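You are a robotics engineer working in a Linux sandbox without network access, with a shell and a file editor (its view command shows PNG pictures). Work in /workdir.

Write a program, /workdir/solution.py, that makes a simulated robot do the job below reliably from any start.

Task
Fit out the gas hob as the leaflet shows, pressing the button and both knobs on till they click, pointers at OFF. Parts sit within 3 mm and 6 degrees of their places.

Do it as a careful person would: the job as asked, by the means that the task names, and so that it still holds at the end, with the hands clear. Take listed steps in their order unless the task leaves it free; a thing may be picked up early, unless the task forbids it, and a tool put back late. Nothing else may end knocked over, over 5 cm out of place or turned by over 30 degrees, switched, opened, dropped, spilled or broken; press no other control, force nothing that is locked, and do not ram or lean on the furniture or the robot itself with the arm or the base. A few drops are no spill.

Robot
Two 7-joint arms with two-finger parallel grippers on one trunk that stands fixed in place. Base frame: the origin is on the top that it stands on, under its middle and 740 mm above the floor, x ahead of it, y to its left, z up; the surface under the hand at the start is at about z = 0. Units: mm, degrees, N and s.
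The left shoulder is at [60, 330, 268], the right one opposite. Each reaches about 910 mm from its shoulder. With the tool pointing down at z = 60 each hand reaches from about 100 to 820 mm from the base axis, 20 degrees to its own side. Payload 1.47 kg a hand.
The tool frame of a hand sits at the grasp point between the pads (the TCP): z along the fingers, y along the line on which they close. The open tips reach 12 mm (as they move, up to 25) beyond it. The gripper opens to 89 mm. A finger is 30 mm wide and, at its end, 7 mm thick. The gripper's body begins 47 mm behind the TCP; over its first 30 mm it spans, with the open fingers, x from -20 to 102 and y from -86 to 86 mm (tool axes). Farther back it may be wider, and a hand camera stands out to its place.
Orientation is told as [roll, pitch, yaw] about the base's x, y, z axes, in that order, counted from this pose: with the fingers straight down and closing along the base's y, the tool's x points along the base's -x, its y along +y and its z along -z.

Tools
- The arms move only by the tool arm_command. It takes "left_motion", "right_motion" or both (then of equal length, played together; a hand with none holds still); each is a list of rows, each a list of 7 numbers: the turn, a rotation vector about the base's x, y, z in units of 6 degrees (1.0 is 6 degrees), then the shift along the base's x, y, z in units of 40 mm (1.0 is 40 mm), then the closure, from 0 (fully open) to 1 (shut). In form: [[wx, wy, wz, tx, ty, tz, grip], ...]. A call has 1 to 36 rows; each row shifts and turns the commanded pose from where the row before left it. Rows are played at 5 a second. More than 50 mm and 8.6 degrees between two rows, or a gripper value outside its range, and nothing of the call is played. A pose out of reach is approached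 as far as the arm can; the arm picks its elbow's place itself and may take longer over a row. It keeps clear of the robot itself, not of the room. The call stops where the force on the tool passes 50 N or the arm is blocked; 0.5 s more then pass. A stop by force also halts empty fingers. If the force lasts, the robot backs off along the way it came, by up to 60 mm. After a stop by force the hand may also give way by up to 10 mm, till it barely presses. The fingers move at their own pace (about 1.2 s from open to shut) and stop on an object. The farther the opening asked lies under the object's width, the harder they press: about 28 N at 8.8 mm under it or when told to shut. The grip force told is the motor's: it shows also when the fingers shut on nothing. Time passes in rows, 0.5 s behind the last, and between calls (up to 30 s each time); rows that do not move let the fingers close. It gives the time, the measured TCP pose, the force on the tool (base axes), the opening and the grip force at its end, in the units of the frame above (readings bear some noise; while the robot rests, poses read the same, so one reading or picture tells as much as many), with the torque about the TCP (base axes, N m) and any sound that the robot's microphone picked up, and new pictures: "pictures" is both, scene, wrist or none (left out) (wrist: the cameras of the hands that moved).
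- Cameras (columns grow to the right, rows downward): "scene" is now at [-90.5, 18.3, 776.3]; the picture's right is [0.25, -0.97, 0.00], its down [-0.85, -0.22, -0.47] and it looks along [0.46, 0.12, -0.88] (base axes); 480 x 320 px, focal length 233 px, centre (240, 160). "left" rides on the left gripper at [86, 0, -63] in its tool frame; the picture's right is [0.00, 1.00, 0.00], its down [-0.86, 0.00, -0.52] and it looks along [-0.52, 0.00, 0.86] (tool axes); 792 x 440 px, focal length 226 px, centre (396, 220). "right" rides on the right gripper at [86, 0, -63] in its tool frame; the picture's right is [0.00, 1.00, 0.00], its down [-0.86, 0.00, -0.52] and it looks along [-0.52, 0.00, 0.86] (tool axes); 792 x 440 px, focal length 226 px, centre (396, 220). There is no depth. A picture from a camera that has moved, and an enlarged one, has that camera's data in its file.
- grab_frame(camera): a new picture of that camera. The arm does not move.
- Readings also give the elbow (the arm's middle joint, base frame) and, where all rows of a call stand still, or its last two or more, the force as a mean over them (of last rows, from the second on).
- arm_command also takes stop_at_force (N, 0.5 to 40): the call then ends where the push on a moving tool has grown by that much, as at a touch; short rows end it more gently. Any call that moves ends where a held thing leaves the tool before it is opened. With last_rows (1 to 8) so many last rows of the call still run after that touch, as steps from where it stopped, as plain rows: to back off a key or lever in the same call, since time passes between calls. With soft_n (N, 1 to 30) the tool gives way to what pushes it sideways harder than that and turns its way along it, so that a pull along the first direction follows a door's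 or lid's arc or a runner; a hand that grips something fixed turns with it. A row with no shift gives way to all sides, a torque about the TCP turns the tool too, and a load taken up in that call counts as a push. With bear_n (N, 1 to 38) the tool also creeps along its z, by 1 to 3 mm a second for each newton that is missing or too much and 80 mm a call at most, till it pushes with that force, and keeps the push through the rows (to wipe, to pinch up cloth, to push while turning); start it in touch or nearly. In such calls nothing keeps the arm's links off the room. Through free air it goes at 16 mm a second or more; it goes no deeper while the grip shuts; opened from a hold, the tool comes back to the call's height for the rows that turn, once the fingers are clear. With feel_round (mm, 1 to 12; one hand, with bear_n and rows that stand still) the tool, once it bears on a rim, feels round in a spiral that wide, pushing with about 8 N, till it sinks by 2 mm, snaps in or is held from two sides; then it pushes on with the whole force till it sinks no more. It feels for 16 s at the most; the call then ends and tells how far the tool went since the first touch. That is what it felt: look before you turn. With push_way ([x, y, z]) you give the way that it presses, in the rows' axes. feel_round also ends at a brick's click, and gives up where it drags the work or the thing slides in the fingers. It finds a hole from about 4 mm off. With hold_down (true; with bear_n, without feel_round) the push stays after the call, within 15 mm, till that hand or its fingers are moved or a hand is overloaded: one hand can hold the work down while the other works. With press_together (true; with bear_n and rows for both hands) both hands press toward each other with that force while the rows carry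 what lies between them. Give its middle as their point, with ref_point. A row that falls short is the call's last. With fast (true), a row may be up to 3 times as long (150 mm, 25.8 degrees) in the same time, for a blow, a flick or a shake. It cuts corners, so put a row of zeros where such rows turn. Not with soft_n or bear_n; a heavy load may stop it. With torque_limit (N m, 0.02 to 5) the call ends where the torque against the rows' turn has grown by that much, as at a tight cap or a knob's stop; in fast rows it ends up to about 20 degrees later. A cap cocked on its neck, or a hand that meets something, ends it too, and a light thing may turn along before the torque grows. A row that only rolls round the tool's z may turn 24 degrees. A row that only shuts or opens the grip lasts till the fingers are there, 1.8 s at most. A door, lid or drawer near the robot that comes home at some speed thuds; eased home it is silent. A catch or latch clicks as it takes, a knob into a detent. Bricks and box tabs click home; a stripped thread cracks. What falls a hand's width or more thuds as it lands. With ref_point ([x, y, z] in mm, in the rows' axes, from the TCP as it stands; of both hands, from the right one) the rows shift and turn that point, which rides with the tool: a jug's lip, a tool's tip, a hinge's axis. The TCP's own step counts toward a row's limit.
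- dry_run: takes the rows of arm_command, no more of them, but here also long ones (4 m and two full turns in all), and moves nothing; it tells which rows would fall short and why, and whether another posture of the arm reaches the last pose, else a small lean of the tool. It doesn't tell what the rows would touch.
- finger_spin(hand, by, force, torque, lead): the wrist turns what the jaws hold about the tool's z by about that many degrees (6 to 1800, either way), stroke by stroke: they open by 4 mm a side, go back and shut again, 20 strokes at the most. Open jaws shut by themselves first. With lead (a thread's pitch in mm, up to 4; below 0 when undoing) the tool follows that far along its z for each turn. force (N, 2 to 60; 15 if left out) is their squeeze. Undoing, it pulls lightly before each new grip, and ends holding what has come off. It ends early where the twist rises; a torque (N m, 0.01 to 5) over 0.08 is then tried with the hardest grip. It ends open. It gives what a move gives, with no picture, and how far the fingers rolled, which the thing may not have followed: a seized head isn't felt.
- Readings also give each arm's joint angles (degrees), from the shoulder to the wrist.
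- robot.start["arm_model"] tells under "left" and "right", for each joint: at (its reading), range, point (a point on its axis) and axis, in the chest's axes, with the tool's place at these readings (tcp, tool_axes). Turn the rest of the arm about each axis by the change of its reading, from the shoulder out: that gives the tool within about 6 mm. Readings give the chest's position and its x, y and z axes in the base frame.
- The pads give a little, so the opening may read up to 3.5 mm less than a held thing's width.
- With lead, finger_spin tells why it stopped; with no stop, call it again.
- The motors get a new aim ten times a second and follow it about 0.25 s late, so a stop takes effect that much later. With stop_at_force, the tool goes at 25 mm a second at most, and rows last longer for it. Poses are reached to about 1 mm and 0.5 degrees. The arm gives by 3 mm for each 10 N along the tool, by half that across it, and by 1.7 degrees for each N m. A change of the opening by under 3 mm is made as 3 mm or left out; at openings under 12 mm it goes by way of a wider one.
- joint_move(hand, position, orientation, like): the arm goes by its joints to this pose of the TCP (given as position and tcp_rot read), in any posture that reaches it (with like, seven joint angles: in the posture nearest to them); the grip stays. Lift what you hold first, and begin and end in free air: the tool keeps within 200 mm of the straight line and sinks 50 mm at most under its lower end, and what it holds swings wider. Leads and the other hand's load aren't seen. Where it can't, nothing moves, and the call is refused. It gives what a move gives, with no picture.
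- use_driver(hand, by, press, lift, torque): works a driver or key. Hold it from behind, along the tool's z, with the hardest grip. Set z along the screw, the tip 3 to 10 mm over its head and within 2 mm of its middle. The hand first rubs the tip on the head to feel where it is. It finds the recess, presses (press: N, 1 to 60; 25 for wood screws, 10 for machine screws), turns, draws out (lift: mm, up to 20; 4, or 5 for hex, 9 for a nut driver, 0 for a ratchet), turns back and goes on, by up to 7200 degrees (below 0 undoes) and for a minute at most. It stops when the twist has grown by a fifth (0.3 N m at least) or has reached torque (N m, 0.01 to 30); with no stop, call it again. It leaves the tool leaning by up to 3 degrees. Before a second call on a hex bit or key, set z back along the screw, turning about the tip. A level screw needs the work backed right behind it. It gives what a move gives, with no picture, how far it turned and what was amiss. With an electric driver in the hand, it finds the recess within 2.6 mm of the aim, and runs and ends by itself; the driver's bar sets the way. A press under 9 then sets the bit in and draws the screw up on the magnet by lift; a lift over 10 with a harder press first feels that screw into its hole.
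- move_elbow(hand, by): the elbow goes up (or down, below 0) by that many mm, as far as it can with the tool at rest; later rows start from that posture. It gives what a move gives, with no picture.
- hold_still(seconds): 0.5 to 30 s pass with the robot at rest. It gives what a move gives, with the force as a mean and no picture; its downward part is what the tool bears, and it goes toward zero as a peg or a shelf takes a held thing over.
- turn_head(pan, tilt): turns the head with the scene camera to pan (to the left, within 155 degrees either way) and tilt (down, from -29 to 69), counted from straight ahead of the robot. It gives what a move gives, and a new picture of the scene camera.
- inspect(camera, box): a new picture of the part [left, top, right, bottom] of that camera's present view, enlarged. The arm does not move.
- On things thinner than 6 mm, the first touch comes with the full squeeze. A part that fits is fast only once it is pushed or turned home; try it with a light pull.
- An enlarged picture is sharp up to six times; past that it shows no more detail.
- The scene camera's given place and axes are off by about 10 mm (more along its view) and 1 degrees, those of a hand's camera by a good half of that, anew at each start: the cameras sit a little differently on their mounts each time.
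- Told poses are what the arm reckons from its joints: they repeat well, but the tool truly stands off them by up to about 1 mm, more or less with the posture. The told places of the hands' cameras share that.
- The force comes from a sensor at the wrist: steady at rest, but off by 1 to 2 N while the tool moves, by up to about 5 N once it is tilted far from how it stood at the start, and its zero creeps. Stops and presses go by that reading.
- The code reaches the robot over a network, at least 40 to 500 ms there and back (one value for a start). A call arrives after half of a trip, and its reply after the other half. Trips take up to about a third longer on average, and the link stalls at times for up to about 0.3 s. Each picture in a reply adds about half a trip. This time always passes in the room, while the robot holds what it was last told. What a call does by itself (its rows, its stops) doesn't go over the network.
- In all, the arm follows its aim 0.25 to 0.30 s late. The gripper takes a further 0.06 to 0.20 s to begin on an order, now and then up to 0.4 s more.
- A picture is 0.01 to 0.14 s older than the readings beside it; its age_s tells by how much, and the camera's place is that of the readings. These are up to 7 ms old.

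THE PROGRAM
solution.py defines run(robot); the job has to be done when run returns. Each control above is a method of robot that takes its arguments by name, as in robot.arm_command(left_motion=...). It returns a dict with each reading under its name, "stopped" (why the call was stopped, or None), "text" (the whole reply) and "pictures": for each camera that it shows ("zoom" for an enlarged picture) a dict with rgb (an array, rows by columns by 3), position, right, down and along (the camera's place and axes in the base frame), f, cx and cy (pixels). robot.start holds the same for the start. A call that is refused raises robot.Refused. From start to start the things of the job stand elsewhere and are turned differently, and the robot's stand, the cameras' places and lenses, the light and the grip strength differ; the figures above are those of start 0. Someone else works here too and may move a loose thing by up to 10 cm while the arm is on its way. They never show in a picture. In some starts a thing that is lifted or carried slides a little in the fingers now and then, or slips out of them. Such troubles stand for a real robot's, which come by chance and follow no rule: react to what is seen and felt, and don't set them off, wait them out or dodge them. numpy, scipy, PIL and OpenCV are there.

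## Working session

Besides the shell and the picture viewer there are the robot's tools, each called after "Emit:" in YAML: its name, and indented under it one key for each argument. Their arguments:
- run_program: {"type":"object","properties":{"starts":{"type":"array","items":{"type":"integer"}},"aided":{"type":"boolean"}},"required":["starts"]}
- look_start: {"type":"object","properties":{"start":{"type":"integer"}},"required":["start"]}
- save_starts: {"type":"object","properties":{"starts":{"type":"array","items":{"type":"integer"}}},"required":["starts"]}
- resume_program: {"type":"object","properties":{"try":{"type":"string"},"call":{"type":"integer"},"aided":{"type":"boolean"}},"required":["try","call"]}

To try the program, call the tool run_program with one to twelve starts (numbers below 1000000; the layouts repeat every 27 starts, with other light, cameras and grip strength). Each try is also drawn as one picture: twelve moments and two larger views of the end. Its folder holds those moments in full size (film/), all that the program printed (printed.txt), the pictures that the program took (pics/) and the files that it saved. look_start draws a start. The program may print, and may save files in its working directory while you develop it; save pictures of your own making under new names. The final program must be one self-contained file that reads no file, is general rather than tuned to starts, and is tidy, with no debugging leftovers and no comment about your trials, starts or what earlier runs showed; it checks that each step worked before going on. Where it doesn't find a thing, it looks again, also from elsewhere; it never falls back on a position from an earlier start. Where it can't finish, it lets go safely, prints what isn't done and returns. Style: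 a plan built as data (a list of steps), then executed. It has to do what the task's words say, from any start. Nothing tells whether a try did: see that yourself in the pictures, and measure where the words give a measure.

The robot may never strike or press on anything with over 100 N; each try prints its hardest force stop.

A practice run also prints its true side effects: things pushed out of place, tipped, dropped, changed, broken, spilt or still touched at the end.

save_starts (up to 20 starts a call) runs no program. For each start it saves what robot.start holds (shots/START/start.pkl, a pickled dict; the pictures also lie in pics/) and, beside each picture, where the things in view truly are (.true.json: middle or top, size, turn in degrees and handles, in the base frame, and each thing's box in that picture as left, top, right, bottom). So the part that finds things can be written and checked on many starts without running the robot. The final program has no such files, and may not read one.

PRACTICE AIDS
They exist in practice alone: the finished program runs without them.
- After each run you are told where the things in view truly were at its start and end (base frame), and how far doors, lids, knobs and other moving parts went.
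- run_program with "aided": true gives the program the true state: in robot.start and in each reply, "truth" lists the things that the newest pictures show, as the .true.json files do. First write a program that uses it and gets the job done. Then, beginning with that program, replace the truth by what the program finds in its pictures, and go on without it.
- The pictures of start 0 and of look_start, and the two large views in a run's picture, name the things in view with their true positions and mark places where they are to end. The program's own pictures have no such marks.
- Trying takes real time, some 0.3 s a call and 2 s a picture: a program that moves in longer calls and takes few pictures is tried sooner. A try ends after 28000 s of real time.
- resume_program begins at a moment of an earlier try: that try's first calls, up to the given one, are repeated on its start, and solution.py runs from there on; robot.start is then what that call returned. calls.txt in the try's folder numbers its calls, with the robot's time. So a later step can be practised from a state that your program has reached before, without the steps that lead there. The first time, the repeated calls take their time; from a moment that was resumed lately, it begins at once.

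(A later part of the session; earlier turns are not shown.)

```bash
cd /workdir && cp solution.py final_v6.py && rm -rf src_v6 && cp -r src src_v6 && cat src/h_work.py && cat src/c_choose.py
```

```text
# ----------------------------------------------------------------------------------------------------
# Doing the steps

TRIES_PER_STEP = 20
LOW_HOVER = 30.0
PRESS_FORCES = (20, 30, 40, 40)


def followed(tool, before, part):
    """The tool's pose, moved along with a part that was thought to lie at `before`."""
    spin = yaw_of(inverse(before) @ part.pose)
    needless = spin - wrap(spin, part.kind.period) if part.kind.period else spin
    return part.pose @ upright(0, 0, 0, -needless) @ inverse(before) @ tool


class Fitter:
    """Carries out the steps of a plan."""

    def __init__(self, robot):
        self.bench = Bench()
        self.rig = Rig(robot, self.bench)
        self.eyes = Eyes(self.rig)
        self.chooser = Chooser(self.bench, self.rig.hands, self.rig.feet)

    def approach(self, move):
        """Come down over the part in two stages, looking at it each time. Gives the way down to the grip."""
        hand, part = move.hand, move.part
        hand.set_opening(part.kind.width + OPEN_TO_TAKE)
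        for _ in range(4):
            descent = self.chooser.taking(hand, move.grip, part.pose, near=move.posture)
            if descent is None:
                raise Setback(f"the {part.kind.name} needs another grip")
            hand.travel(descent.hover)
            move.posture = descent.hover
            for height in (LOW_HOVER, 0):
                before = part.pose
                self.eyes.measure_loose(hand, part)
                pose = followed(descent.pose, before, part)
                room = hand.space(self.bench.obstacles(without=part)).tool_clearance(pose, descent.beside)
                if apart(pose, descent.pose) > 12 or angle_between(pose, descent.pose) > 10 or room < LEAST_ROOM:
                    break
                descent.pose = pose
                if not height:
                    return descent
                if not hand.glide(descent.above(descent.height)) or not hand.glide(descent.above(height)):
                    hand.failed.append(descent.hover)
                    break
            hand.rise(descent.top)
        raise Setback(f"the hand does not get down to the {part.kind.name}")

    def grasp(self, move):
        hand, kind = move.hand, move.part.kind
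        descent = self.approach(move)
        path = [descent.above(0), descent.pose] if descent.beside.any() else [descent.pose]
        there = hand.glide(descent.above(LOW_HOVER)) and all(hand.glide(pose, 5, stop_at_force=6) for pose in path)
        if there:
            hand.set_opening(0)
        else:
            hand.failed.append(descent.hover)
        if not there or abs(hand.opening - kind.width) > 4.5 + move.grip.play:
            hand.set_opening(kind.width + OPEN_TO_TAKE)
            hand.glide(descent.above(hand.aim[2, 3] - descent.pose[2, 3] + 2), 5)
            self.bench.doubt(move.part)
            raise Setback(f"the fingers did not get hold of the {kind.name}")
        return descent

    def take(self, move):
        hand, part = move.hand, move.part
        descent, is_upright = self.grasp(move), tip_of(part.pose) == UPRIGHT
        self.bench.forget(part)
        hand.held = replace(move.grip, tool=inverse(part.pose) @ hand.pose)
        if descent.beside.any():
            hand.glide(descent.above(1), 5)
        elif is_upright:
            self.eyes.measure_held(hand, tolerance=3)
        hand.glide(descent.above(descent.height), 12)
        if is_upright:
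            self.eyes.measure_held(hand)

    def let_go(self, hand, width, height):
        hand.held = None
        hand.set_opening(width + OPEN_TO_LEAVE)
        hand.rise(height)

    def slide(self, move):
        hand, part = move.hand, move.part
        descent = self.grasp(move)
        start = hand.pose
        hand.glide(make_pose(move.slide + 2 * UP) @ hand.aim, 5, stop_at_force=12)
        part.pose = make_pose((hand.pose[:3, 3] - start[:3, 3]) * [1, 1, 0]) @ part.pose
        self.let_go(hand, part.kind.width + 6, descent.top)

    def bring_over(self, hand, place, free):
        """Carry the held part over a place; gives the way down and the pose that the part is to have."""
        for short in (0, 3):
            descent = self.chooser.leaving(hand, hand.held, raised(place, short), free, hand.posture)
            if descent:
                hand.travel(descent.hover)
                return descent, make_pose(place[:3, 3], (descent.pose @ inverse(hand.held.tool))[:3, :3])
        raise Setback(f"the {hand.held.kind.name} cannot be put there with this grip")

    def put_down(self, hand, place):
        kind = hand.held.kind
        descent, place = self.bring_over(hand, place, free=True)
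        hand.glide(raised(descent.pose, -4), 4, stop_at_force=3)
        part = Part(kind, place)
        self.bench.loose.append(part)
        if not part.stands_on_bench or hand.load.lowest > 3:
            self.bench.doubt(part)
        self.let_go(hand, kind.width, descent.top)

    def put_away(self, hand):
        """Set the held part down upright on the nearest free spot, or else on what is under it."""
        part = hand.load
        hand.rise(hand.aim[2, 3] + self.bench.carrying_height() - part.lowest)
        for spot in self.chooser.free_spots(part, [hand])[:20]:
            if self.chooser.leaving(hand, hand.held, part.kind.lying(*spot), free=True):
                return self.put_down(hand, part.kind.lying(*spot))
        return self.lower_and_let_go(hand)

    def lower_and_let_go(self, hand):
        part, height = hand.load, hand.aim[2, 3]
        self.bench.doubt(part)
        hand.glide(raised(hand.aim, -height), 5, stop_at_force=3)
        self.let_go(hand, part.kind.width, height)

    def lower_onto_seat(self, hand, step, target):
        """Lower the part until it bears, feeling for the seat if it catches. Tells whether it sank home."""
        def is_home():
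            return hand.pose[2, 3] - target[2, 3] < 0.42 * step.lead and apart(hand.pose, target) < 6

        heavy = step.kind is SUPPORT
        if not hand.settle(raised(target, step.lead + 3)):
            return False
        hand.glide(raised(hand.aim, -step.lead - 9), 2, stop_at_force=10 if heavy else 5)
        for feeling in ({}, {"feel_round": 4}):
            if not is_home():
                hand.command(hand.still(4), bear_n=12 if heavy else 8, **feeling)
                hand.aim = hand.pose
                hand.check_load()
        return is_home()

    def aim_at(self, hand, on_hob, descent):
        """The tool's pose for a place on the hob, or None if the part has slid too far for this way down."""
        self.eyes.measure_held(hand)
        target = self.bench.hob @ on_hob @ hand.held.tool
        return target if apart(target, descent.pose) < 8 and angle_between(target, descent.pose) < 3.5 else None

    def come_down(self, hand, step, on_hob, descent):
        """Bring the held part down onto its seat in two stages, measuring each time. Tells whether it is home."""
        target = self.aim_at(hand, on_hob, descent)
        if target is None:
            return False
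        if not hand.glide(raised(target, step.lead + 14), 12):
            hand.failed.append(descent.hover)
            return False
        self.eyes.measure_hob(hand)
        target = self.aim_at(hand, on_hob, descent)
        return target is not None and self.lower_onto_seat(hand, step, target)

    def fit(self, hand, step):
        """Put the held part on its seat and let go."""
        for _ in range(4):
            descent, place = self.bring_over(hand, self.bench.seat(step), free=False)
            if self.come_down(hand, step, inverse(self.bench.hob) @ place, descent):
                self.bench.fitted.append(step)
                self.let_go(hand, step.kind.width, descent.top)
                return self.eyes.check_seated(hand, step, POINTER_AIM)
            hand.rise(descent.top)
        raise Setback(f"the {step.kind.name} does not go onto its seat")

    def press(self, hand, step, clicks_before):
        """Press a seated part with the shut fingertips until it has clicked."""
        seat, top = self.bench.seat(step), step.seat[2] + step.kind.height + tip_reach(0)
        over, height = make_pose([*seat[:2, 3], top], hand.aim[:3, :3]), hand.aim[2, 3]
        hand.set_opening(0)
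        for force in PRESS_FORCES:
            if self.rig.clicks > clicks_before:
                break
            hand.glide(raised(over, 6))
            hand.glide(raised(over, -20), 1, stop_at_force=force)
        hand.rise(height)
        self.eyes.check_seated(hand, step, POINTER_TOLERANCE)
        if self.rig.clicks == clicks_before:
            self.bench.undo(step)
            raise Setback(f"the {step.kind.name} did not click")

    def next_move(self, step):
        """The next move toward a step. If there is none, its parts are looked for anew."""
        for _ in range(2):
            move = self.eyes.look_for(step.kind) and self.chooser.choose(step)
            if move:
                return move
            self.bench.fallen.add(step.kind)
            for part in [part for part in self.bench.loose if part.kind is step.kind]:
                self.bench.doubt(part)
        raise DeadEnd(f"no {step.kind.name} is in sight and in reach")

    def advance(self, step):
        """Make the next move toward a step."""
        move = self.next_move(step)
        if move.slide is not None:
            return self.slide(move)
        self.take(move)
        if move.onward is not None:
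            return self.put_down(move.hand, move.onward)
        clicks = self.rig.clicks
        self.fit(move.hand, step)
        return self.press(move.hand, step, clicks) if step.press else None

    def clear_hands(self):
        """Put down what is held and lift the hands clear of everything."""
        for hand in self.rig.hands:
            for release in (self.put_away, self.lower_and_let_go):
                try:
                    if hand.held:
                        release(hand)
                except Setback as setback:
                    print(setback)
            hand.rise(self.bench.carrying_height() + 40)

    def attempt(self, step):
        try:
            self.advance(step)
        except Setback as setback:
            print(f"{step.label}: {setback}")
            self.clear_hands()
            if isinstance(setback, HobMoved):
                self.eyes.survey()

    def work_through(self, plan):
        """Work on the first step that is not done, until a last look shows that all are."""
        self.eyes.find_bench()
        self.eyes.survey()
        self.eyes.refine_bench()
        tries = dict.fromkeys(plan, 0)
        while step := first(step for step in plan if step not in self.bench.fitted):
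            tries[step] += 1
            if tries[step] > TRIES_PER_STEP:
                raise DeadEnd(f"giving up on this step: {step.label}")
            self.attempt(step)
            if len(self.bench.fitted) == len(plan) or tries[step] % 5 == 0:
                self.eyes.look_over()


def run(robot):
    fitter = Fitter(robot)
    try:
        fitter.work_through(PLAN)
    except (DeadEnd, Setback, robot.Refused) as trouble:
        print(trouble)
    fitter.clear_hands()
    undone = [step.label for step in PLAN if step not in fitter.bench.fitted]
    print("Not done: " + "; ".join(undone) if undone else "The hob is fitted out.")
# ----------------------------------------------------------------------------------------------------
# Choosing grips

OPEN_TO_TAKE, OPEN_TO_LEAVE = 16.0, 10.0    # beyond the part's width
PAD_HALF, TIP_GAP = 15.0, 2.3               # half a finger's width; how far its corners keep off the floor
# The hand's pitch and how far off the pads' middle the part sits, from the plainest grip on.
STYLES = ((0, 0), (0, 8), (0, -8), (12, 6), (-12, -6), (12, -8), (-12, 8), (24, 6), (-24, -6), (24, -8),
          (-24, 8), (33, 6), (-33, -9), (-33, 6), (42, 6), (-24, -11), (45, 10), (57, 10))
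# From these grips the hand can swing through a right angle and still set the part down.
TIPPING_STYLES = ((57, 10), (-33, -10), (48, 10), (-42, -10))
# These hold with the pads' very edge, for a part that lies where no other grip gets at it.
EDGE_STYLES = tuple(itertools.product((24, -24, 18, -18, 12, -12, 6, -6, 0), (12, -12)))
SQUEEZES = (0, 6, 12, 18)


@dataclass(eq=False)
class Grip:
    """A way to hold a part: the tool's pose in the part's frame."""
    kind: Kind
    tool: np.ndarray
    play: float = 0.0       # by how much the part may prove wider or narrower between the fingers

    def turns(self, place, free):
        """Turns of the part about its axis that make no difference."""
        if tip_of(place) == ON_ITS_SIDE:
            jaws_plumb = math.degrees(math.atan2(*self.tool[:2, 1]) - math.atan2(*place[2, :2]))
            return [jaws_plumb - 90, jaws_plumb + 90]
        free = free or not self.kind.period or tip_of(place) == UPSIDE_DOWN
        return range(0, 360, 15 if free else int(self.kind.period))

    def short_of(self, place):
        """The place, raised as far as the hand needs to keep off the bench."""
        spheres = placed(hand_spheres(self.kind.width), place @ self.tool)
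        return raised(place, np.clip(TIP_GAP - (spheres[:, 2] - spheres[:, 3]).min(), 0, 16))


def grips_for(kind, pitch, offset, tip=UPRIGHT):
    """The grips of one style on a part that lies that way up."""
    slant, outward = math.sin(math.radians(abs(pitch))), 0 if pitch > 0 else 180
    if kind is SUPPORT:
        yaws = [] if offset != 6 * np.sign(pitch) else [0, 180] if pitch == 0 else [outward]
        offset, depth, contact = 0, 0, [SUPPORT_HOLD + 8 * slant, 0, kind.tip_height + 2 * slant]
    elif tip == ON_ITS_SIDE:
        yaws, offset, depth = [outward, 180 - outward], offset / 3, 6
        contact = [kind.rim / 2, 0, kind.radius]
    elif tip == UPSIDE_DOWN:
        yaws, depth, contact = [outward], 0, [0, 0, 0]
    else:
        yaws, depth, contact = range(0, 360, 15) if kind is KNOB else [0], 0, [0, 0, kind.tip_height]
    overhang = (PAD_HALF - offset * np.sign(pitch)) * slant + depth * math.cos(math.radians(pitch))
    contact[2] = max(contact[2], TIP_GAP + overhang)
    if tip != ON_ITS_SIDE and contact[2] > kind.height - (kind.rim if tip else 2) - 2:
        return []
    pads = np.array([-offset, 0, tip_reach(kind.width) - depth])
    rotations = [turn(Z, yaw) @ turn(Y, pitch) @ TOOL_DOWN for yaw in yaws]
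    return [Grip(kind, inverse(kind.lying(tip=tip)) @ make_pose(contact - rotation @ pads, rotation))
            for rotation in rotations]


def frame_grips(pitch):
    """Grips on a pan support's frame, near a corner: they reach farther, but only serve to slide it."""
    rotation = turn(Y, pitch) @ TOOL_DOWN
    tips = [np.array([42, side * SUPPORT_LEG, 28]) for side in (1, -1)]
    return [Grip(SUPPORT, make_pose(tip - tip_reach(10) * rotation[:, 2], rotation)) for tip in tips]


@dataclass
class Move:
    """One hand takes a part with one grip and puts it on its seat, or on the bench for a better grip."""
    hand: "Hand"
    part: Part
    grip: Grip
    posture: np.ndarray             # the part is best taken in a posture like this, to keep its way short
    onward: np.ndarray = None       # the place on the bench, if it is not for the seat yet
    slide: np.ndarray = None        # the shift along the bench, if it is not to be lifted


@dataclass
class Chooser:
    """Finds the hand and the grip for a part, and places on the bench for parts that need a new grip."""
    bench: Bench
    hands: list
    feet: np.ndarray
    squeeze: float = 0.0

    def best_descent(self, hand, grip, place, opening, free=False, near=None):
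        """The best descent on a part at `place`, among the turns that make no difference."""
        part = Part(grip.kind, place)
        space = hand.space(self.bench.obstacles(without=part), grip.kind.width + opening, parked=True)
        height, beside = max(self.bench.carrying_height() - part.lowest, 40.0), self.bench.way_out(part)
        descents = [space.descent(place @ upright(0, 0, 0, angle) @ grip.tool, beside, height, near, self.squeeze)
                    for angle in grip.turns(place, free)]
        return min(filter(None, descents), default=None, key=lambda descent: descent.cost)

    def taking(self, hand, grip, place, free=False, near=None):
        return self.best_descent(hand, grip, place, OPEN_TO_TAKE, free, near)

    def leaving(self, hand, grip, place, free=False, near=None):
        return self.best_descent(hand, grip, grip.short_of(place), OPEN_TO_LEAVE, free, near)

    def fitting_ways(self, step):
        """Hands and grips, style by style, that can put the part on its seat, with the descent of each."""
        for pitch, offset in STYLES:
            if pitch == 0 or step.kind is SUPPORT:      # a slanted finger would foul a round part's seat
                ways = [(hand, grip, self.leaving(hand, grip, self.bench.seat(step)))
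                        for hand in self.hands for grip in grips_for(step.kind, pitch, offset)]
                yield [way for way in ways if way[2]]

    def taking_ways(self, part, styles):
        """Hands and grips that can take the part where it is: the best few of each style."""
        for style in styles:
            ways = [(hand, grip, self.taking(hand, grip, part.pose))
                    for hand in self.hands for grip in grips_for(part.kind, *style, tip_of(part.pose))]
            for hand, grip, _ in sorted((way for way in ways if way[2]), key=lambda way: way[2].cost)[:4]:
                yield hand, grip

    def direct(self, ways, part):
        """The cheapest of these ways that also takes the part where it is, as (cost, move), or None."""
        if tip_of(part.pose) != UPRIGHT:
            return None
        options = [(leaving.cost + taking.cost + 30 * hand.is_parked, Move(hand, part, grip, taking.hover))
                   for hand, grip, leaving in ways
                   if (taking := self.taking(hand, grip, part.pose, near=leaving.hover))]
        return min(options, default=None, key=lambda option: option[0])

    def free_spots(self, part, hands):
        """Spots on the bench with room for the part and in easy reach of the hands, the nearest first."""
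        spans = [np.arange(-half + 130, half - 130, 35.0) for half in self.bench.top_half]
        points = apply(self.bench.top, [(x, y, 0) for x in spans[0] for y in spans[1]])
        room = np.min([block.sideways(points) for block in self.bench.obstacles(without=part)], 0)
        room = np.minimum(room, cdist(points[:, :2], self.feet).min(1) - 110)
        room -= part.kind.radius * (1.42 if part.kind is SUPPORT else 1)
        order = np.argsort(norm(points - part.middle) + 8 * np.maximum(60 - room, 0))
        return [points[i, :2] for i in order
                if room[i] > 15 and all(hand.reaches_well(points[i, :2]) for hand in hands)]

    def relay(self, ways, part):
        """A move that leaves the part upright where one of these ways leads on to the seat, or None."""
        finishers = {hand: grip for hand, grip, _ in sorted(ways, key=lambda way: -way[2].cost)}
        for hand, grip in self.taking_ways(part, TIPPING_STYLES if tip_of(part.pose) else STYLES):
            for finisher in sorted(finishers, key=lambda finisher: finisher is not hand):
                for spot in self.free_spots(part, (hand, finisher))[:12]:
                    place = part.kind.lying(*spot)
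                    leaving = self.leaving(hand, grip, place, free=True)
                    if leaving and self.taking(finisher, finishers[finisher], place, free=True):
                        return Move(hand, part, grip, leaving.hover, place)
        return None

    def can_tip(self, part):
        """Whether a hand can take the part so as to tip it toward upright: one on its side from its top end."""
        return any(tip_of(part.pose) == UPSIDE_DOWN or grip.tool[Z, Z] < 0
                   for _, grip in self.taking_ways(part, TIPPING_STYLES[:2]))

    def lay_ready(self, part, tip):
        """A move that leaves a part that way up, at a place where it can be taken or tipped over, or None."""
        for hand, grip in self.taking_ways(part, STYLES + EDGE_STYLES if tip == tip_of(part.pose) else TIPPING_STYLES):
            for spot in self.free_spots(part, [hand])[:8]:
                places = [part.kind.lying(*spot, tip, yaw)
                          for yaw in (range(0, 360, 30) if tip == ON_ITS_SIDE else [0])]
                options = [(leaving, place) for place in places
                           if (leaving := self.leaving(hand, grip, place, free=True))]
                for leaving, place in sorted(options, key=lambda option: option[0].cost):
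                    if tip == UPRIGHT or self.can_tip(Part(part.kind, place)):
                        return Move(hand, part, grip, leaving.hover, place)
        return None

    def into_the_open(self, part):
        """A move that lays a part ready as it lies, or None. One on its side may be pinched from any quarter."""
        kind, move = part.kind, self.lay_ready(part, tip_of(part.pose))
        if move or tip_of(part.pose) != ON_ITS_SIDE:
            return move
        stand_in = Part(kind, kind.lying(*part.middle[:2], UPSIDE_DOWN, floor=part.lowest))
        move = self.lay_ready(stand_in, UPSIDE_DOWN)
        return move and replace(move, grip=replace(move.grip, play=kind.width - kind.height))

    def slide(self, ways, part):
        """A move that slides a far pan support to where one of these ways can take it, or None."""
        outline = apply(part.pose, part_spheres(SUPPORT)[:, :3] * [1, 1, 0])
        blocks = self.bench.obstacles(without=part)
        for hand in self.hands:
            inward = unit((hand.arm.shoulder - part.pose[:3, 3]) * [1, 1, 0])
            shifts = [length * turn(Z, angle) @ inward for length in (50, 80, 110, 140)
                      for angle in (0, 15, -15, 30, -30, 45, -45, 60, -60)]
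            shifts = [shift for shift in shifts if all(
                block.sideways(outline + shift * share).min() > 14
                for block in blocks for share in (0.25, 0.5, 0.75, 1))]
            grips = [grip for pitch in (0, 12, 24, 33, 42, 50) for grip in frame_grips(pitch)
                     if self.taking(hand, grip, part.pose)]
            for grip, shift in itertools.product(grips[:2], shifts):
                there = Part(SUPPORT, make_pose(shift * 0.8) @ part.pose)
                leaving = self.direct(ways, there) and self.leaving(hand, grip, make_pose(shift) @ part.pose)
                if leaving:
                    return Move(hand, part, grip, leaving.hover, slide=shift)
        return None

    def detour(self, ways, part):
        """A move that brings the part nearer to being taken in one of these ways, or None."""
        if tip_of(part.pose) == UPSIDE_DOWN:
            return self.lay_ready(part, ON_ITS_SIDE) or self.into_the_open(part)
        if tip_of(part.pose) == ON_ITS_SIDE:
            return self.relay(ways, part) or self.into_the_open(part)
        return self.relay(ways, part) or (self.slide(ways, part) if part.kind is SUPPORT else None)

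    def without(self, *parts):
        return replace(self, bench=self.bench.less(*parts))

    def toward_seat(self, step, parts):
        """A move that brings one of these parts onto the step's seat or nearer to it, or None."""
        every_way = []
        for ways in self.without(*parts).fitting_ways(step):
            every_way += ways
            options = list(filter(None, (self.direct(ways, part) for part in parts)))
            if options:
                return min(options, key=lambda option: option[0])[1]
        return first(self.without(part).detour(every_way, part) for part in parts)

    def aside(self, parts):
        """A move that takes one of these parts out of the way, or None."""
        return first(self.without(part).into_the_open(part) for part in parts)

    def crowding(self, part):
        """The parts that stand close round one and can be taken away, the nearest first."""
        others = self.bench.less(part).loose
        if part in self.bench.astray_on_hob():
            others += [other for other in self.bench.seated() if other.kind is SUPPORT]
        gaps = {other: other.block.sideways(part.middle) - part.kind.radius for other in others}
        return sorted((other for other in others if gaps[other] < 40), key=gaps.get)

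    def choose(self, step):
        """The next move toward this step, or None. What lies astray on the hob or over the seat comes first."""
        astray = self.bench.covering(step)[:1] or self.bench.astray_on_hob()
        parts = [part for part in astray or self.bench.loose if part.kind is step.kind]
        for squeeze in SQUEEZES:
            self.squeeze = squeeze
            move = self.toward_seat(step, parts) if parts else self.aside(astray)
            if move:
                return move
        self.squeeze = 0
        return first(self.aside(self.crowding(part)) for part in parts or astray)
```

Emit:
run_program:
  starts: [81,82,83,84,85,86,87,88,89,90,91,92]

```text
start 81: the program ran to its end; ended at 538 s after 353 calls; force stops 0; side effects: none; picture: runs/046_start81/film.png
truly, at the start (base frame, mm): gas hob middle [306.0, 206.0, 33.0], turned -89.0 degrees; large burner crown middle [173.0, 491.0, 10.0], turned -77.0 degrees; large burner cap middle [315.0, 646.0, 8.0], turned 74.0 degrees; pan support middle [492.0, 572.0, 24.0], turned 42.0 degrees; small burner crown middle [127.0, -104.0, 10.0], turned 141.0 degrees; small burner cap middle [113.0, -200.0, 8.0], turned -56.0 degrees; pan support middle [399.0, -222.0, 24.0], turned 4.0 degrees; hob knob middle [149.0, 568.0, 12.0], turned -68.0 degrees; hob knob middle [393.0, -72.0, 12.0], turned 6.0 degrees; spark button middle [234.0, -216.0, 9.0], turned 167.0 degrees; gas hob leaflet middle [661.0, 216.0, 133.0], turned -90.0 degrees
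truly, at the end (base frame, mm): gas hob middle [306.0, 206.0, 33.0], turned -89.0 degrees; large burner cap middle [305.0, 342.0, 68.0], turned 31.0 degrees; pan support middle [307.0, 164.0, 66.0], turned -89.0 degrees; small burner cap middle [308.0, 164.0, 68.0], turned -26.0 degrees; pan support middle [304.0, 342.0, 66.0], turned -90.0 degrees; hob knob middle [306.0, 23.0, 56.0], turned -89.0 degrees; hob knob middle [380.0, 24.0, 56.0], turned -89.0 degrees; spark button middle [234.0, 22.0, 53.0], turned -178.0 degrees; gas hob leaflet middle [661.0, 216.0, 133.0], turned -90.0 degrees
small crown on its cup: the small burner crown is no longer where it was
small crown on its cup: the small burner crown is no longer where it was
large crown on its cup: the large burner crown slipped out of the fingers
The hob is fitted out.

start 82: the program ran to its end; ended at 587 s after 354 calls; force stops 0; side effects: none; picture: runs/046_start82/film.png
truly, at the start (base frame, mm): gas hob middle [342.0, 125.0, 33.0], turned -77.0 degrees; large burner cap middle [211.0, 608.0, 8.0], turned -59.0 degrees; pan support middle [506.0, 504.0, 24.0], turned -162.0 degrees; small burner crown middle [145.0, -29.0, 10.0], turned -19.0 degrees; small burner cap middle [300.0, -378.0, 8.0], turned -126.0 degrees; pan support middle [583.0, -255.0, 24.0], turned 38.0 degrees; hob knob middle [217.0, 438.0, 12.0], turned 3.0 degrees; hob knob middle [363.0, -173.0, 12.0], turned -106.0 degrees; spark button middle [195.0, -191.0, 9.0], turned -24.0 degrees; gas hob leaflet middle [652.0, 141.0, 133.0], turned -91.0 degrees
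truly, at the end (base frame, mm): gas hob middle [342.0, 125.0, 33.0], turned -77.0 degrees; large burner cap middle [312.0, 257.0, 68.0], turned -137.0 degrees; pan support middle [352.0, 84.0, 66.0], turned 103.0 degrees; small burner crown middle [353.0, 84.0, 57.0], turned 43.0 degrees; small burner cap middle [352.0, 84.0, 68.0], turned -84.0 degrees; pan support middle [312.0, 257.0, 66.0], turned 103.0 degrees; hob knob middle [382.0, -53.0, 56.0], turned -76.0 degrees; hob knob middle [454.0, -36.0, 56.0], turned -77.0 degrees; spark button middle [312.0, -70.0, 53.0], turned -12.0 degrees; gas hob leaflet middle [652.0, 141.0, 133.0], turned -91.0 degrees
The hob is fitted out.

start 83: the program ran to its end; ended at 551 s after 353 calls; force stops 0; side effects: none; picture: runs/046_start83/film.png
truly, at the start (base frame, mm): gas hob middle [304.0, 141.0, 33.0], turned -83.0 degrees; large burner crown middle [202.0, 571.0, 10.0], turned -91.0 degrees; large burner cap middle [247.0, 434.0, 8.0], turned 63.0 degrees; pan support middle [439.0, 532.0, 24.0], turned -51.0 degrees; small burner crown middle [98.0, 111.0, 10.0], turned 38.0 degrees; small burner cap middle [92.0, -172.0, 8.0], turned 50.0 degrees; pan support middle [592.0, -166.0, 24.0], turned 102.0 degrees; hob knob middle [123.0, 232.0, 12.0], turned 135.0 degrees; hob knob middle [284.0, -175.0, 12.0], turned 105.0 degrees; spark button middle [436.0, -180.0, 9.0], turned 111.0 degrees; gas hob leaflet middle [614.0, 209.0, 133.0], turned -84.0 degrees
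truly, at the end (base frame, mm): gas hob middle [304.0, 141.0, 33.0], turned -83.0 degrees; large burner crown middle [287.0, 275.0, 57.0], turned -158.0 degrees; large burner cap middle [287.0, 275.0, 68.0], turned 69.0 degrees; pan support middle [308.0, 99.0, 66.0], turned -173.0 degrees; small burner crown middle [310.0, 99.0, 57.0], turned -7.0 degrees; small burner cap middle [309.0, 98.0, 68.0], turned 87.0 degrees; pan support middle [287.0, 275.0, 66.0], turned -173.0 degrees; hob knob middle [325.0, -41.0, 56.0], turned -81.0 degrees; hob knob middle [398.0, -31.0, 56.0], turned -83.0 degrees; spark button middle [253.0, -50.0, 53.0], turned 150.0 degrees; gas hob leaflet middle [614.0, 209.0, 133.0], turned -84.0 degrees
The hob is fitted out.

start 84: the program ran to its end; ended at 617 s after 403 calls; force stops 0; side effects: none; picture: runs/046_start84/film.png
truly, at the start (base frame, mm): gas hob middle [324.0, 105.0, 33.0], turned -86.0 degrees; large burner cap middle [56.0, 133.0, 8.0], turned 143.0 degrees; pan support middle [487.0, 480.0, 24.0], turned -148.0 degrees; small burner crown middle [93.0, -127.0, 10.0], turned -85.0 degrees; small burner cap middle [218.0, -255.0, 8.0], turned -90.0 degrees; pan support middle [482.0, -246.0, 24.0], turned 110.0 degrees; hob knob middle [156.0, 258.0, 12.0], turned -71.0 degrees; hob knob middle [332.0, -268.0, 12.0], turned -31.0 degrees; spark button middle [239.0, -200.0, 9.0], turned -22.0 degrees; gas hob leaflet middle [659.0, 106.0, 133.0], turned -91.0 degrees
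truly, at the end (base frame, mm): gas hob middle [324.0, 105.0, 33.0], turned -86.0 degrees; large burner cap middle [315.0, 240.0, 68.0], turned 103.0 degrees; pan support middle [314.0, 240.0, 66.0], turned -86.0 degrees; small burner crown middle [328.0, 62.0, 57.0], turned 4.0 degrees; small burner cap middle [327.0, 62.0, 68.0], turned -38.0 degrees; pan support middle [327.0, 63.0, 66.0], turned -175.0 degrees; hob knob middle [336.0, -78.0, 56.0], turned -86.0 degrees; hob knob middle [410.0, -73.0, 56.0], turned -85.0 degrees; spark button middle [264.0, -83.0, 53.0], turned -19.0 degrees; gas hob leaflet middle [659.0, 106.0, 133.0], turned -91.0 degrees
rear knob, pointer at OFF: the knob did not click
The hob is fitted out.

start 85: the program ran to its end; ended at 513 s after 330 calls; force stops 0; side effects: none; picture: runs/046_start85/film.png
truly, at the start (base frame, mm): gas hob middle [385.0, 406.0, 33.0], turned -129.0 degrees; large burner crown middle [430.0, 737.0, 10.0], turned 108.0 degrees; large burner cap middle [548.0, 644.0, 8.0], turned 140.0 degrees; pan support middle [825.0, 486.0, 24.0], turned -115.0 degrees; small burner crown middle [105.0, 203.0, 10.0], turned 154.0 degrees; small burner cap middle [356.0, 70.0, 8.0], turned -89.0 degrees; pan support middle [290.0, -97.0, 24.0], turned 106.0 degrees; hob knob middle [326.0, 625.0, 12.0], turned -37.0 degrees; hob knob middle [167.0, 81.0, 12.0], turned 154.0 degrees; spark button middle [49.0, 94.0, 9.0], turned 2.0 degrees; gas hob leaflet middle [662.0, 196.0, 133.0], turned -130.0 degrees
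truly, at the end (base frame, mm): gas hob middle [385.0, 406.0, 33.0], turned -129.0 degrees; large burner crown middle [470.0, 511.0, 57.0], turned 36.0 degrees; large burner cap middle [470.0, 510.0, 68.0], turned 102.0 degrees; pan support middle [470.0, 511.0, 66.0], turned 141.0 degrees; small burner crown middle [360.0, 373.0, 57.0], turned -143.0 degrees; small burner cap middle [360.0, 372.0, 68.0], turned -67.0 degrees; pan support middle [359.0, 373.0, 66.0], turned -128.0 degrees; hob knob middle [269.0, 264.0, 56.0], turned -128.0 degrees; hob knob middle [327.0, 218.0, 56.0], turned -129.0 degrees; spark button middle [213.0, 309.0, 53.0], turned 97.0 degrees; gas hob leaflet middle [662.0, 196.0, 133.0], turned -130.0 degrees
large crown on its cup: the large burner crown is no longer where it was
large crown on its cup: the large burner crown is no longer where it was
The hob is fitted out.

start 86: the program ran to its end; ended at 560 s after 336 calls; force stops 0; side effects: none; picture: runs/046_start86/film.png
truly, at the start (base frame, mm): gas hob middle [284.0, 265.0, 33.0], turned -93.0 degrees; large burner crown middle [216.0, 675.0, 10.0], turned -29.0 degrees; large burner cap middle [34.0, 571.0, 8.0], turned 158.0 degrees; pan support middle [405.0, 615.0, 24.0], turned -115.0 degrees; small burner crown middle [68.0, 183.0, 10.0], turned -56.0 degrees; small burner cap middle [172.0, -5.0, 8.0], turned -88.0 degrees; pan support middle [411.0, -122.0, 24.0], turned -113.0 degrees; hob knob middle [91.0, 459.0, 12.0], turned 168.0 degrees; hob knob middle [66.0, 93.0, 12.0], turned -108.0 degrees; spark button middle [230.0, -111.0, 9.0], turned -31.0 degrees; gas hob leaflet middle [563.0, 224.0, 133.0], turned -79.0 degrees
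truly, at the end (base frame, mm): gas hob middle [284.0, 265.0, 33.0], turned -93.0 degrees; large burner cap middle [289.0, 400.0, 68.0], turned 81.0 degrees; pan support middle [282.0, 223.0, 66.0], turned -93.0 degrees; small burner cap middle [283.0, 223.0, 68.0], turned -45.0 degrees; pan support middle [291.0, 400.0, 66.0], turned -93.0 degrees; hob knob middle [274.0, 82.0, 56.0], turned -92.0 degrees; hob knob middle [348.0, 79.0, 56.0], turned -92.0 degrees; spark button middle [202.0, 86.0, 53.0], turned -19.0 degrees; gas hob leaflet middle [563.0, 224.0, 133.0], turned -79.0 degrees
rear knob, pointer at OFF: the knob needs another grip
The hob is fitted out.

start 87: the program ran to its end; ended at 590 s after 345 calls; force stops 0; side effects: none; picture: runs/046_start87/film.png
truly, at the start (base frame, mm): gas hob middle [523.0, 310.0, 33.0], turned -141.0 degrees; large burner crown middle [335.0, 415.0, 10.0], turned -88.0 degrees; large burner cap middle [722.0, 611.0, 8.0], turned 86.0 degrees; pan support middle [934.0, 402.0, 24.0], turned 137.0 degrees; small burner crown middle [124.0, 127.0, 10.0], turned 108.0 degrees; small burner cap middle [249.0, 324.0, 8.0], turned -118.0 degrees; pan support middle [250.0, -69.0, 24.0], turned -60.0 degrees; hob knob middle [733.0, 274.0, 12.0], turned 137.0 degrees; hob knob middle [266.0, 191.0, 12.0], turned 77.0 degrees; spark button middle [149.0, 356.0, 9.0], turned -70.0 degrees; gas hob leaflet middle [747.0, 76.0, 133.0], turned -139.0 degrees
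truly, at the end (base frame, mm): gas hob middle [523.0, 310.0, 33.0], turned -141.0 degrees; large burner crown middle [627.0, 396.0, 57.0], turned -126.0 degrees; large burner cap middle [628.0, 396.0, 68.0], turned 172.0 degrees; pan support middle [627.0, 395.0, 66.0], turned 39.0 degrees; small burner cap middle [489.0, 284.0, 68.0], turned -93.0 degrees; pan support middle [490.0, 283.0, 66.0], turned 39.0 degrees; hob knob middle [427.0, 138.0, 56.0], turned -140.0 degrees; hob knob middle [380.0, 195.0, 56.0], turned -141.0 degrees; spark button middle [335.0, 251.0, 53.0], turned -100.0 degrees; gas hob leaflet middle [747.0, 76.0, 133.0], turned -139.0 degrees
The hob is fitted out.

start 88: the program ran to its end; ended at 479 s after 308 calls; force stops 0; side effects: none; picture: runs/046_start88/film.png
truly, at the start (base frame, mm): gas hob middle [469.0, -329.0, 33.0], turned 53.0 degrees; large burner crown middle [304.0, -223.0, 10.0], turned -137.0 degrees; large burner cap middle [121.0, -51.0, 8.0], turned 107.0 degrees; pan support middle [343.0, 177.0, 24.0], turned 164.0 degrees; small burner crown middle [655.0, -658.0, 10.0], turned 2.0 degrees; small burner cap middle [725.0, -501.0, 8.0], turned -78.0 degrees; pan support middle [832.0, -328.0, 24.0], turned -31.0 degrees; hob knob middle [236.0, -80.0, 12.0], turned 66.0 degrees; hob knob middle [594.0, -476.0, 12.0], turned -122.0 degrees; spark button middle [635.0, -439.0, 9.0], turned -13.0 degrees; gas hob leaflet middle [676.0, -2.0, 133.0], turned -40.0 degrees
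truly, at the end (base frame, mm): gas hob middle [470.0, -329.0, 33.0], turned 53.0 degrees; large burner crown middle [387.0, -436.0, 57.0], turned 173.0 degrees; large burner cap middle [387.0, -436.0, 68.0], turned -20.0 degrees; pan support middle [495.0, -296.0, 66.0], turned 143.0 degrees; small burner crown middle [495.0, -295.0, 57.0], turned 10.0 degrees; small burner cap middle [495.0, -296.0, 68.0], turned -85.0 degrees; pan support middle [387.0, -435.0, 66.0], turned -128.0 degrees; hob knob middle [524.0, -140.0, 56.0], turned 52.0 degrees; hob knob middle [582.0, -185.0, 56.0], turned 54.0 degrees; spark button middle [639.0, -229.0, 53.0], turned 10.0 degrees; gas hob leaflet middle [676.0, -2.0, 133.0], turned -40.0 degrees
The hob is fitted out.

start 89: the program ran to its end; ended at 441 s after 320 calls; force stops 0; side effects: none; picture: runs/046_start89/film.png
truly, at the start (base frame, mm): gas hob middle [305.0, 317.0, 33.0], turned -90.0 degrees; large burner crown middle [266.0, 650.0, 10.0], turned -176.0 degrees; large burner cap middle [90.0, 689.0, 8.0], turned -90.0 degrees; pan support middle [439.0, 676.0, 24.0], turned -107.0 degrees; small burner crown middle [37.0, 101.0, 10.0], turned -34.0 degrees; small burner cap middle [266.0, -40.0, 8.0], turned -20.0 degrees; pan support middle [476.0, -52.0, 24.0], turned 89.0 degrees; hob knob middle [272.0, 719.0, 12.0], turned 3.0 degrees; hob knob middle [134.0, 116.0, 12.0], turned 142.0 degrees; spark button middle [105.0, 45.0, 9.0], turned -82.0 degrees; gas hob leaflet middle [576.0, 321.0, 133.0], turned -93.0 degrees
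truly, at the end (base frame, mm): gas hob middle [305.0, 317.0, 33.0], turned -90.0 degrees; large burner crown middle [305.0, 452.0, 57.0], turned 150.0 degrees; large burner cap middle [305.0, 451.0, 68.0], turned -149.0 degrees; pan support middle [306.0, 275.0, 66.0], turned -90.0 degrees; small burner crown middle [306.0, 275.0, 57.0], turned -75.0 degrees; small burner cap middle [306.0, 275.0, 68.0], turned 27.0 degrees; pan support middle [304.0, 452.0, 66.0], turned 91.0 degrees; hob knob middle [379.0, 134.0, 56.0], turned -89.0 degrees; hob knob middle [305.0, 134.0, 56.0], turned -90.0 degrees; spark button middle [233.0, 133.0, 53.0], turned -100.0 degrees; gas hob leaflet middle [576.0, 321.0, 133.0], turned -93.0 degrees
The hob is fitted out.

start 90: the program ran to its end; ended at 719 s after 439 calls; force stops 0; side effects: none; picture: runs/046_start90/film.png
truly, at the start (base frame, mm): gas hob middle [473.0, 312.0, 33.0], turned -134.0 degrees; large burner crown middle [312.0, 446.0, 10.0], turned 131.0 degrees; large burner cap middle [619.0, 647.0, 8.0], turned -36.0 degrees; pan support middle [789.0, 540.0, 24.0], turned 59.0 degrees; small burner crown middle [185.0, 306.0, 10.0], turned 62.0 degrees; small burner cap middle [95.0, 61.0, 8.0], turned -146.0 degrees; pan support middle [374.0, -90.0, 24.0], turned -168.0 degrees; hob knob middle [712.0, 332.0, 12.0], turned -3.0 degrees; hob knob middle [229.0, 90.0, 12.0], turned -180.0 degrees; spark button middle [312.0, 94.0, 9.0], turned 165.0 degrees; gas hob leaflet middle [728.0, 122.0, 133.0], turned -133.0 degrees
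truly, at the end (base frame, mm): gas hob middle [473.0, 312.0, 33.0], turned -134.0 degrees; large burner crown middle [566.0, 409.0, 57.0], turned 91.0 degrees; large burner cap middle [566.0, 410.0, 68.0], turned 125.0 degrees; pan support middle [566.0, 409.0, 66.0], turned 136.0 degrees; small burner cap middle [444.0, 282.0, 68.0], turned -175.0 degrees; pan support middle [445.0, 282.0, 66.0], turned -134.0 degrees; hob knob middle [344.0, 181.0, 56.0], turned -133.0 degrees; hob knob middle [398.0, 130.0, 56.0], turned -134.0 degrees; spark button middle [293.0, 231.0, 53.0], turned -160.0 degrees; gas hob leaflet middle [728.0, 122.0, 133.0], turned -133.0 degrees
small cap on its crown: the small burner cap slipped out of the fingers
large cap on its crown: the large burner cap slipped out of the fingers
pan support over the small burner: the pan support slipped out of the fingers
spark button: the spark button slipped out of the fingers
The hob is fitted out.

start 91: the program ran to its end; ended at 572 s after 379 calls; force stops 0; side effects: none; picture: runs/046_start91/film.png
truly, at the start (base frame, mm): gas hob middle [269.0, 395.0, 33.0], turned -84.0 degrees; large burner crown middle [257.0, 719.0, 10.0], turned -65.0 degrees; large burner cap middle [38.0, 673.0, 8.0], turned -171.0 degrees; pan support middle [427.0, 750.0, 24.0], turned 178.0 degrees; small burner crown middle [114.0, 168.0, 10.0], turned 166.0 degrees; small burner cap middle [201.0, 63.0, 8.0], turned 61.0 degrees; pan support middle [595.0, 79.0, 24.0], turned 55.0 degrees; hob knob middle [97.0, 819.0, 12.0], turned 6.0 degrees; hob knob middle [324.0, 73.0, 12.0], turned -141.0 degrees; spark button middle [394.0, 133.0, 9.0], turned -127.0 degrees
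truly, at the end (base frame, mm): gas hob middle [269.0, 395.0, 33.0], turned -84.0 degrees; large burner crown middle [255.0, 530.0, 57.0], turned -99.0 degrees; large burner cap middle [255.0, 529.0, 68.0], turned 135.0 degrees; pan support middle [255.0, 529.0, 66.0], turned 96.0 degrees; small burner crown middle [274.0, 353.0, 57.0], turned -98.0 degrees; small burner cap middle [274.0, 353.0, 68.0], turned 126.0 degrees; pan support middle [274.0, 353.0, 66.0], turned 97.0 degrees; hob knob middle [287.0, 213.0, 56.0], turned -83.0 degrees; hob knob middle [361.0, 221.0, 56.0], turned -84.0 degrees; spark button middle [215.0, 205.0, 53.0], turned -121.0 degrees; gas hob leaflet middle [531.0, 428.0, 133.0], turned -94.0 degrees
pan support over the small burner: the pan support slipped out of the fingers
The hob is fitted out.

start 92: the program ran to its end; ended at 905 s after 529 calls; force stops 2, the hardest at 52 N; side effects: none; picture: runs/046_start92/film.png
truly, at the start (base frame, mm): gas hob middle [377.0, 312.0, 33.0], turned -47.0 degrees; large burner crown middle [458.0, 503.0, 10.0], turned -51.0 degrees; large burner cap middle [792.0, 646.0, 8.0], turned -130.0 degrees; pan support middle [886.0, 430.0, 24.0], turned -31.0 degrees; small burner crown middle [44.0, 162.0, 10.0], turned 135.0 degrees; small burner cap middle [152.0, 246.0, 8.0], turned 163.0 degrees; pan support middle [315.0, -1.0, 24.0], turned -132.0 degrees; hob knob middle [540.0, 609.0, 12.0], turned -66.0 degrees; hob knob middle [239.0, 212.0, 12.0], turned -79.0 degrees; spark button middle [135.0, 116.0, 9.0], turned -50.0 degrees; gas hob leaflet middle [694.0, 112.0, 133.0], turned -137.0 degrees
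truly, at the end (base frame, mm): gas hob middle [377.0, 312.0, 33.0], turned -47.0 degrees; large burner crown middle [286.0, 411.0, 57.0], turned -62.0 degrees; large burner cap middle [286.0, 411.0, 68.0], turned -145.0 degrees; pan support middle [286.0, 410.0, 66.0], turned -138.0 degrees; small burner crown middle [406.0, 280.0, 57.0], turned 28.0 degrees; small burner cap middle [407.0, 280.0, 68.0], turned 61.0 degrees; pan support middle [406.0, 280.0, 66.0], turned -137.0 degrees; hob knob middle [554.0, 226.0, 56.0], turned -47.0 degrees; hob knob middle [500.0, 176.0, 56.0], turned -47.0 degrees; spark button middle [447.0, 127.0, 53.0], turned -89.0 degrees; gas hob leaflet middle [694.0, 112.0, 133.0], turned -137.0 degrees
small crown on its cup: the small burner crown slipped out of the fingers
small crown on its cup: the small burner crown is no longer where it was
pan support over the large burner: the pan support slipped out of the fingers
front knob, pointer at OFF: the knob did not click
The hob is fitted out.
```

```bash
cd /workdir && ls runs/046_start92 && cat ok.py && grep -n -i "force\|stop" runs/046_start92/calls.txt | head -20; head -5 runs/046_start92/calls.txt
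```

```text
calls.txt
film
film.png
pics
printed.txt
solution.py
import sys,re,glob,math
# one line per try: calls, side notes
for d in sys.argv[1:]:
    t=open(d+'/out.txt').read()
    ev=[l.split(': ',1)[1] for l in t.splitlines() if re.match(r'^[a-z][^:]*: the ',l)]
    print(d[5:], 'DONE' if 'fitted out' in t else 'NOT DONE', t.count('heard: snap'),'snaps', '|', '; '.join(e.replace('the ','').replace('burner ','').replace(' out of fingers','').replace('is no longer where it was','gone') for e in ev)[:300])
1 2.4 s turn_head
2 5.6 s turn_head
3 7.7 s turn_head
4 10.9 s joint_move
5 13.3 s joint_move
```

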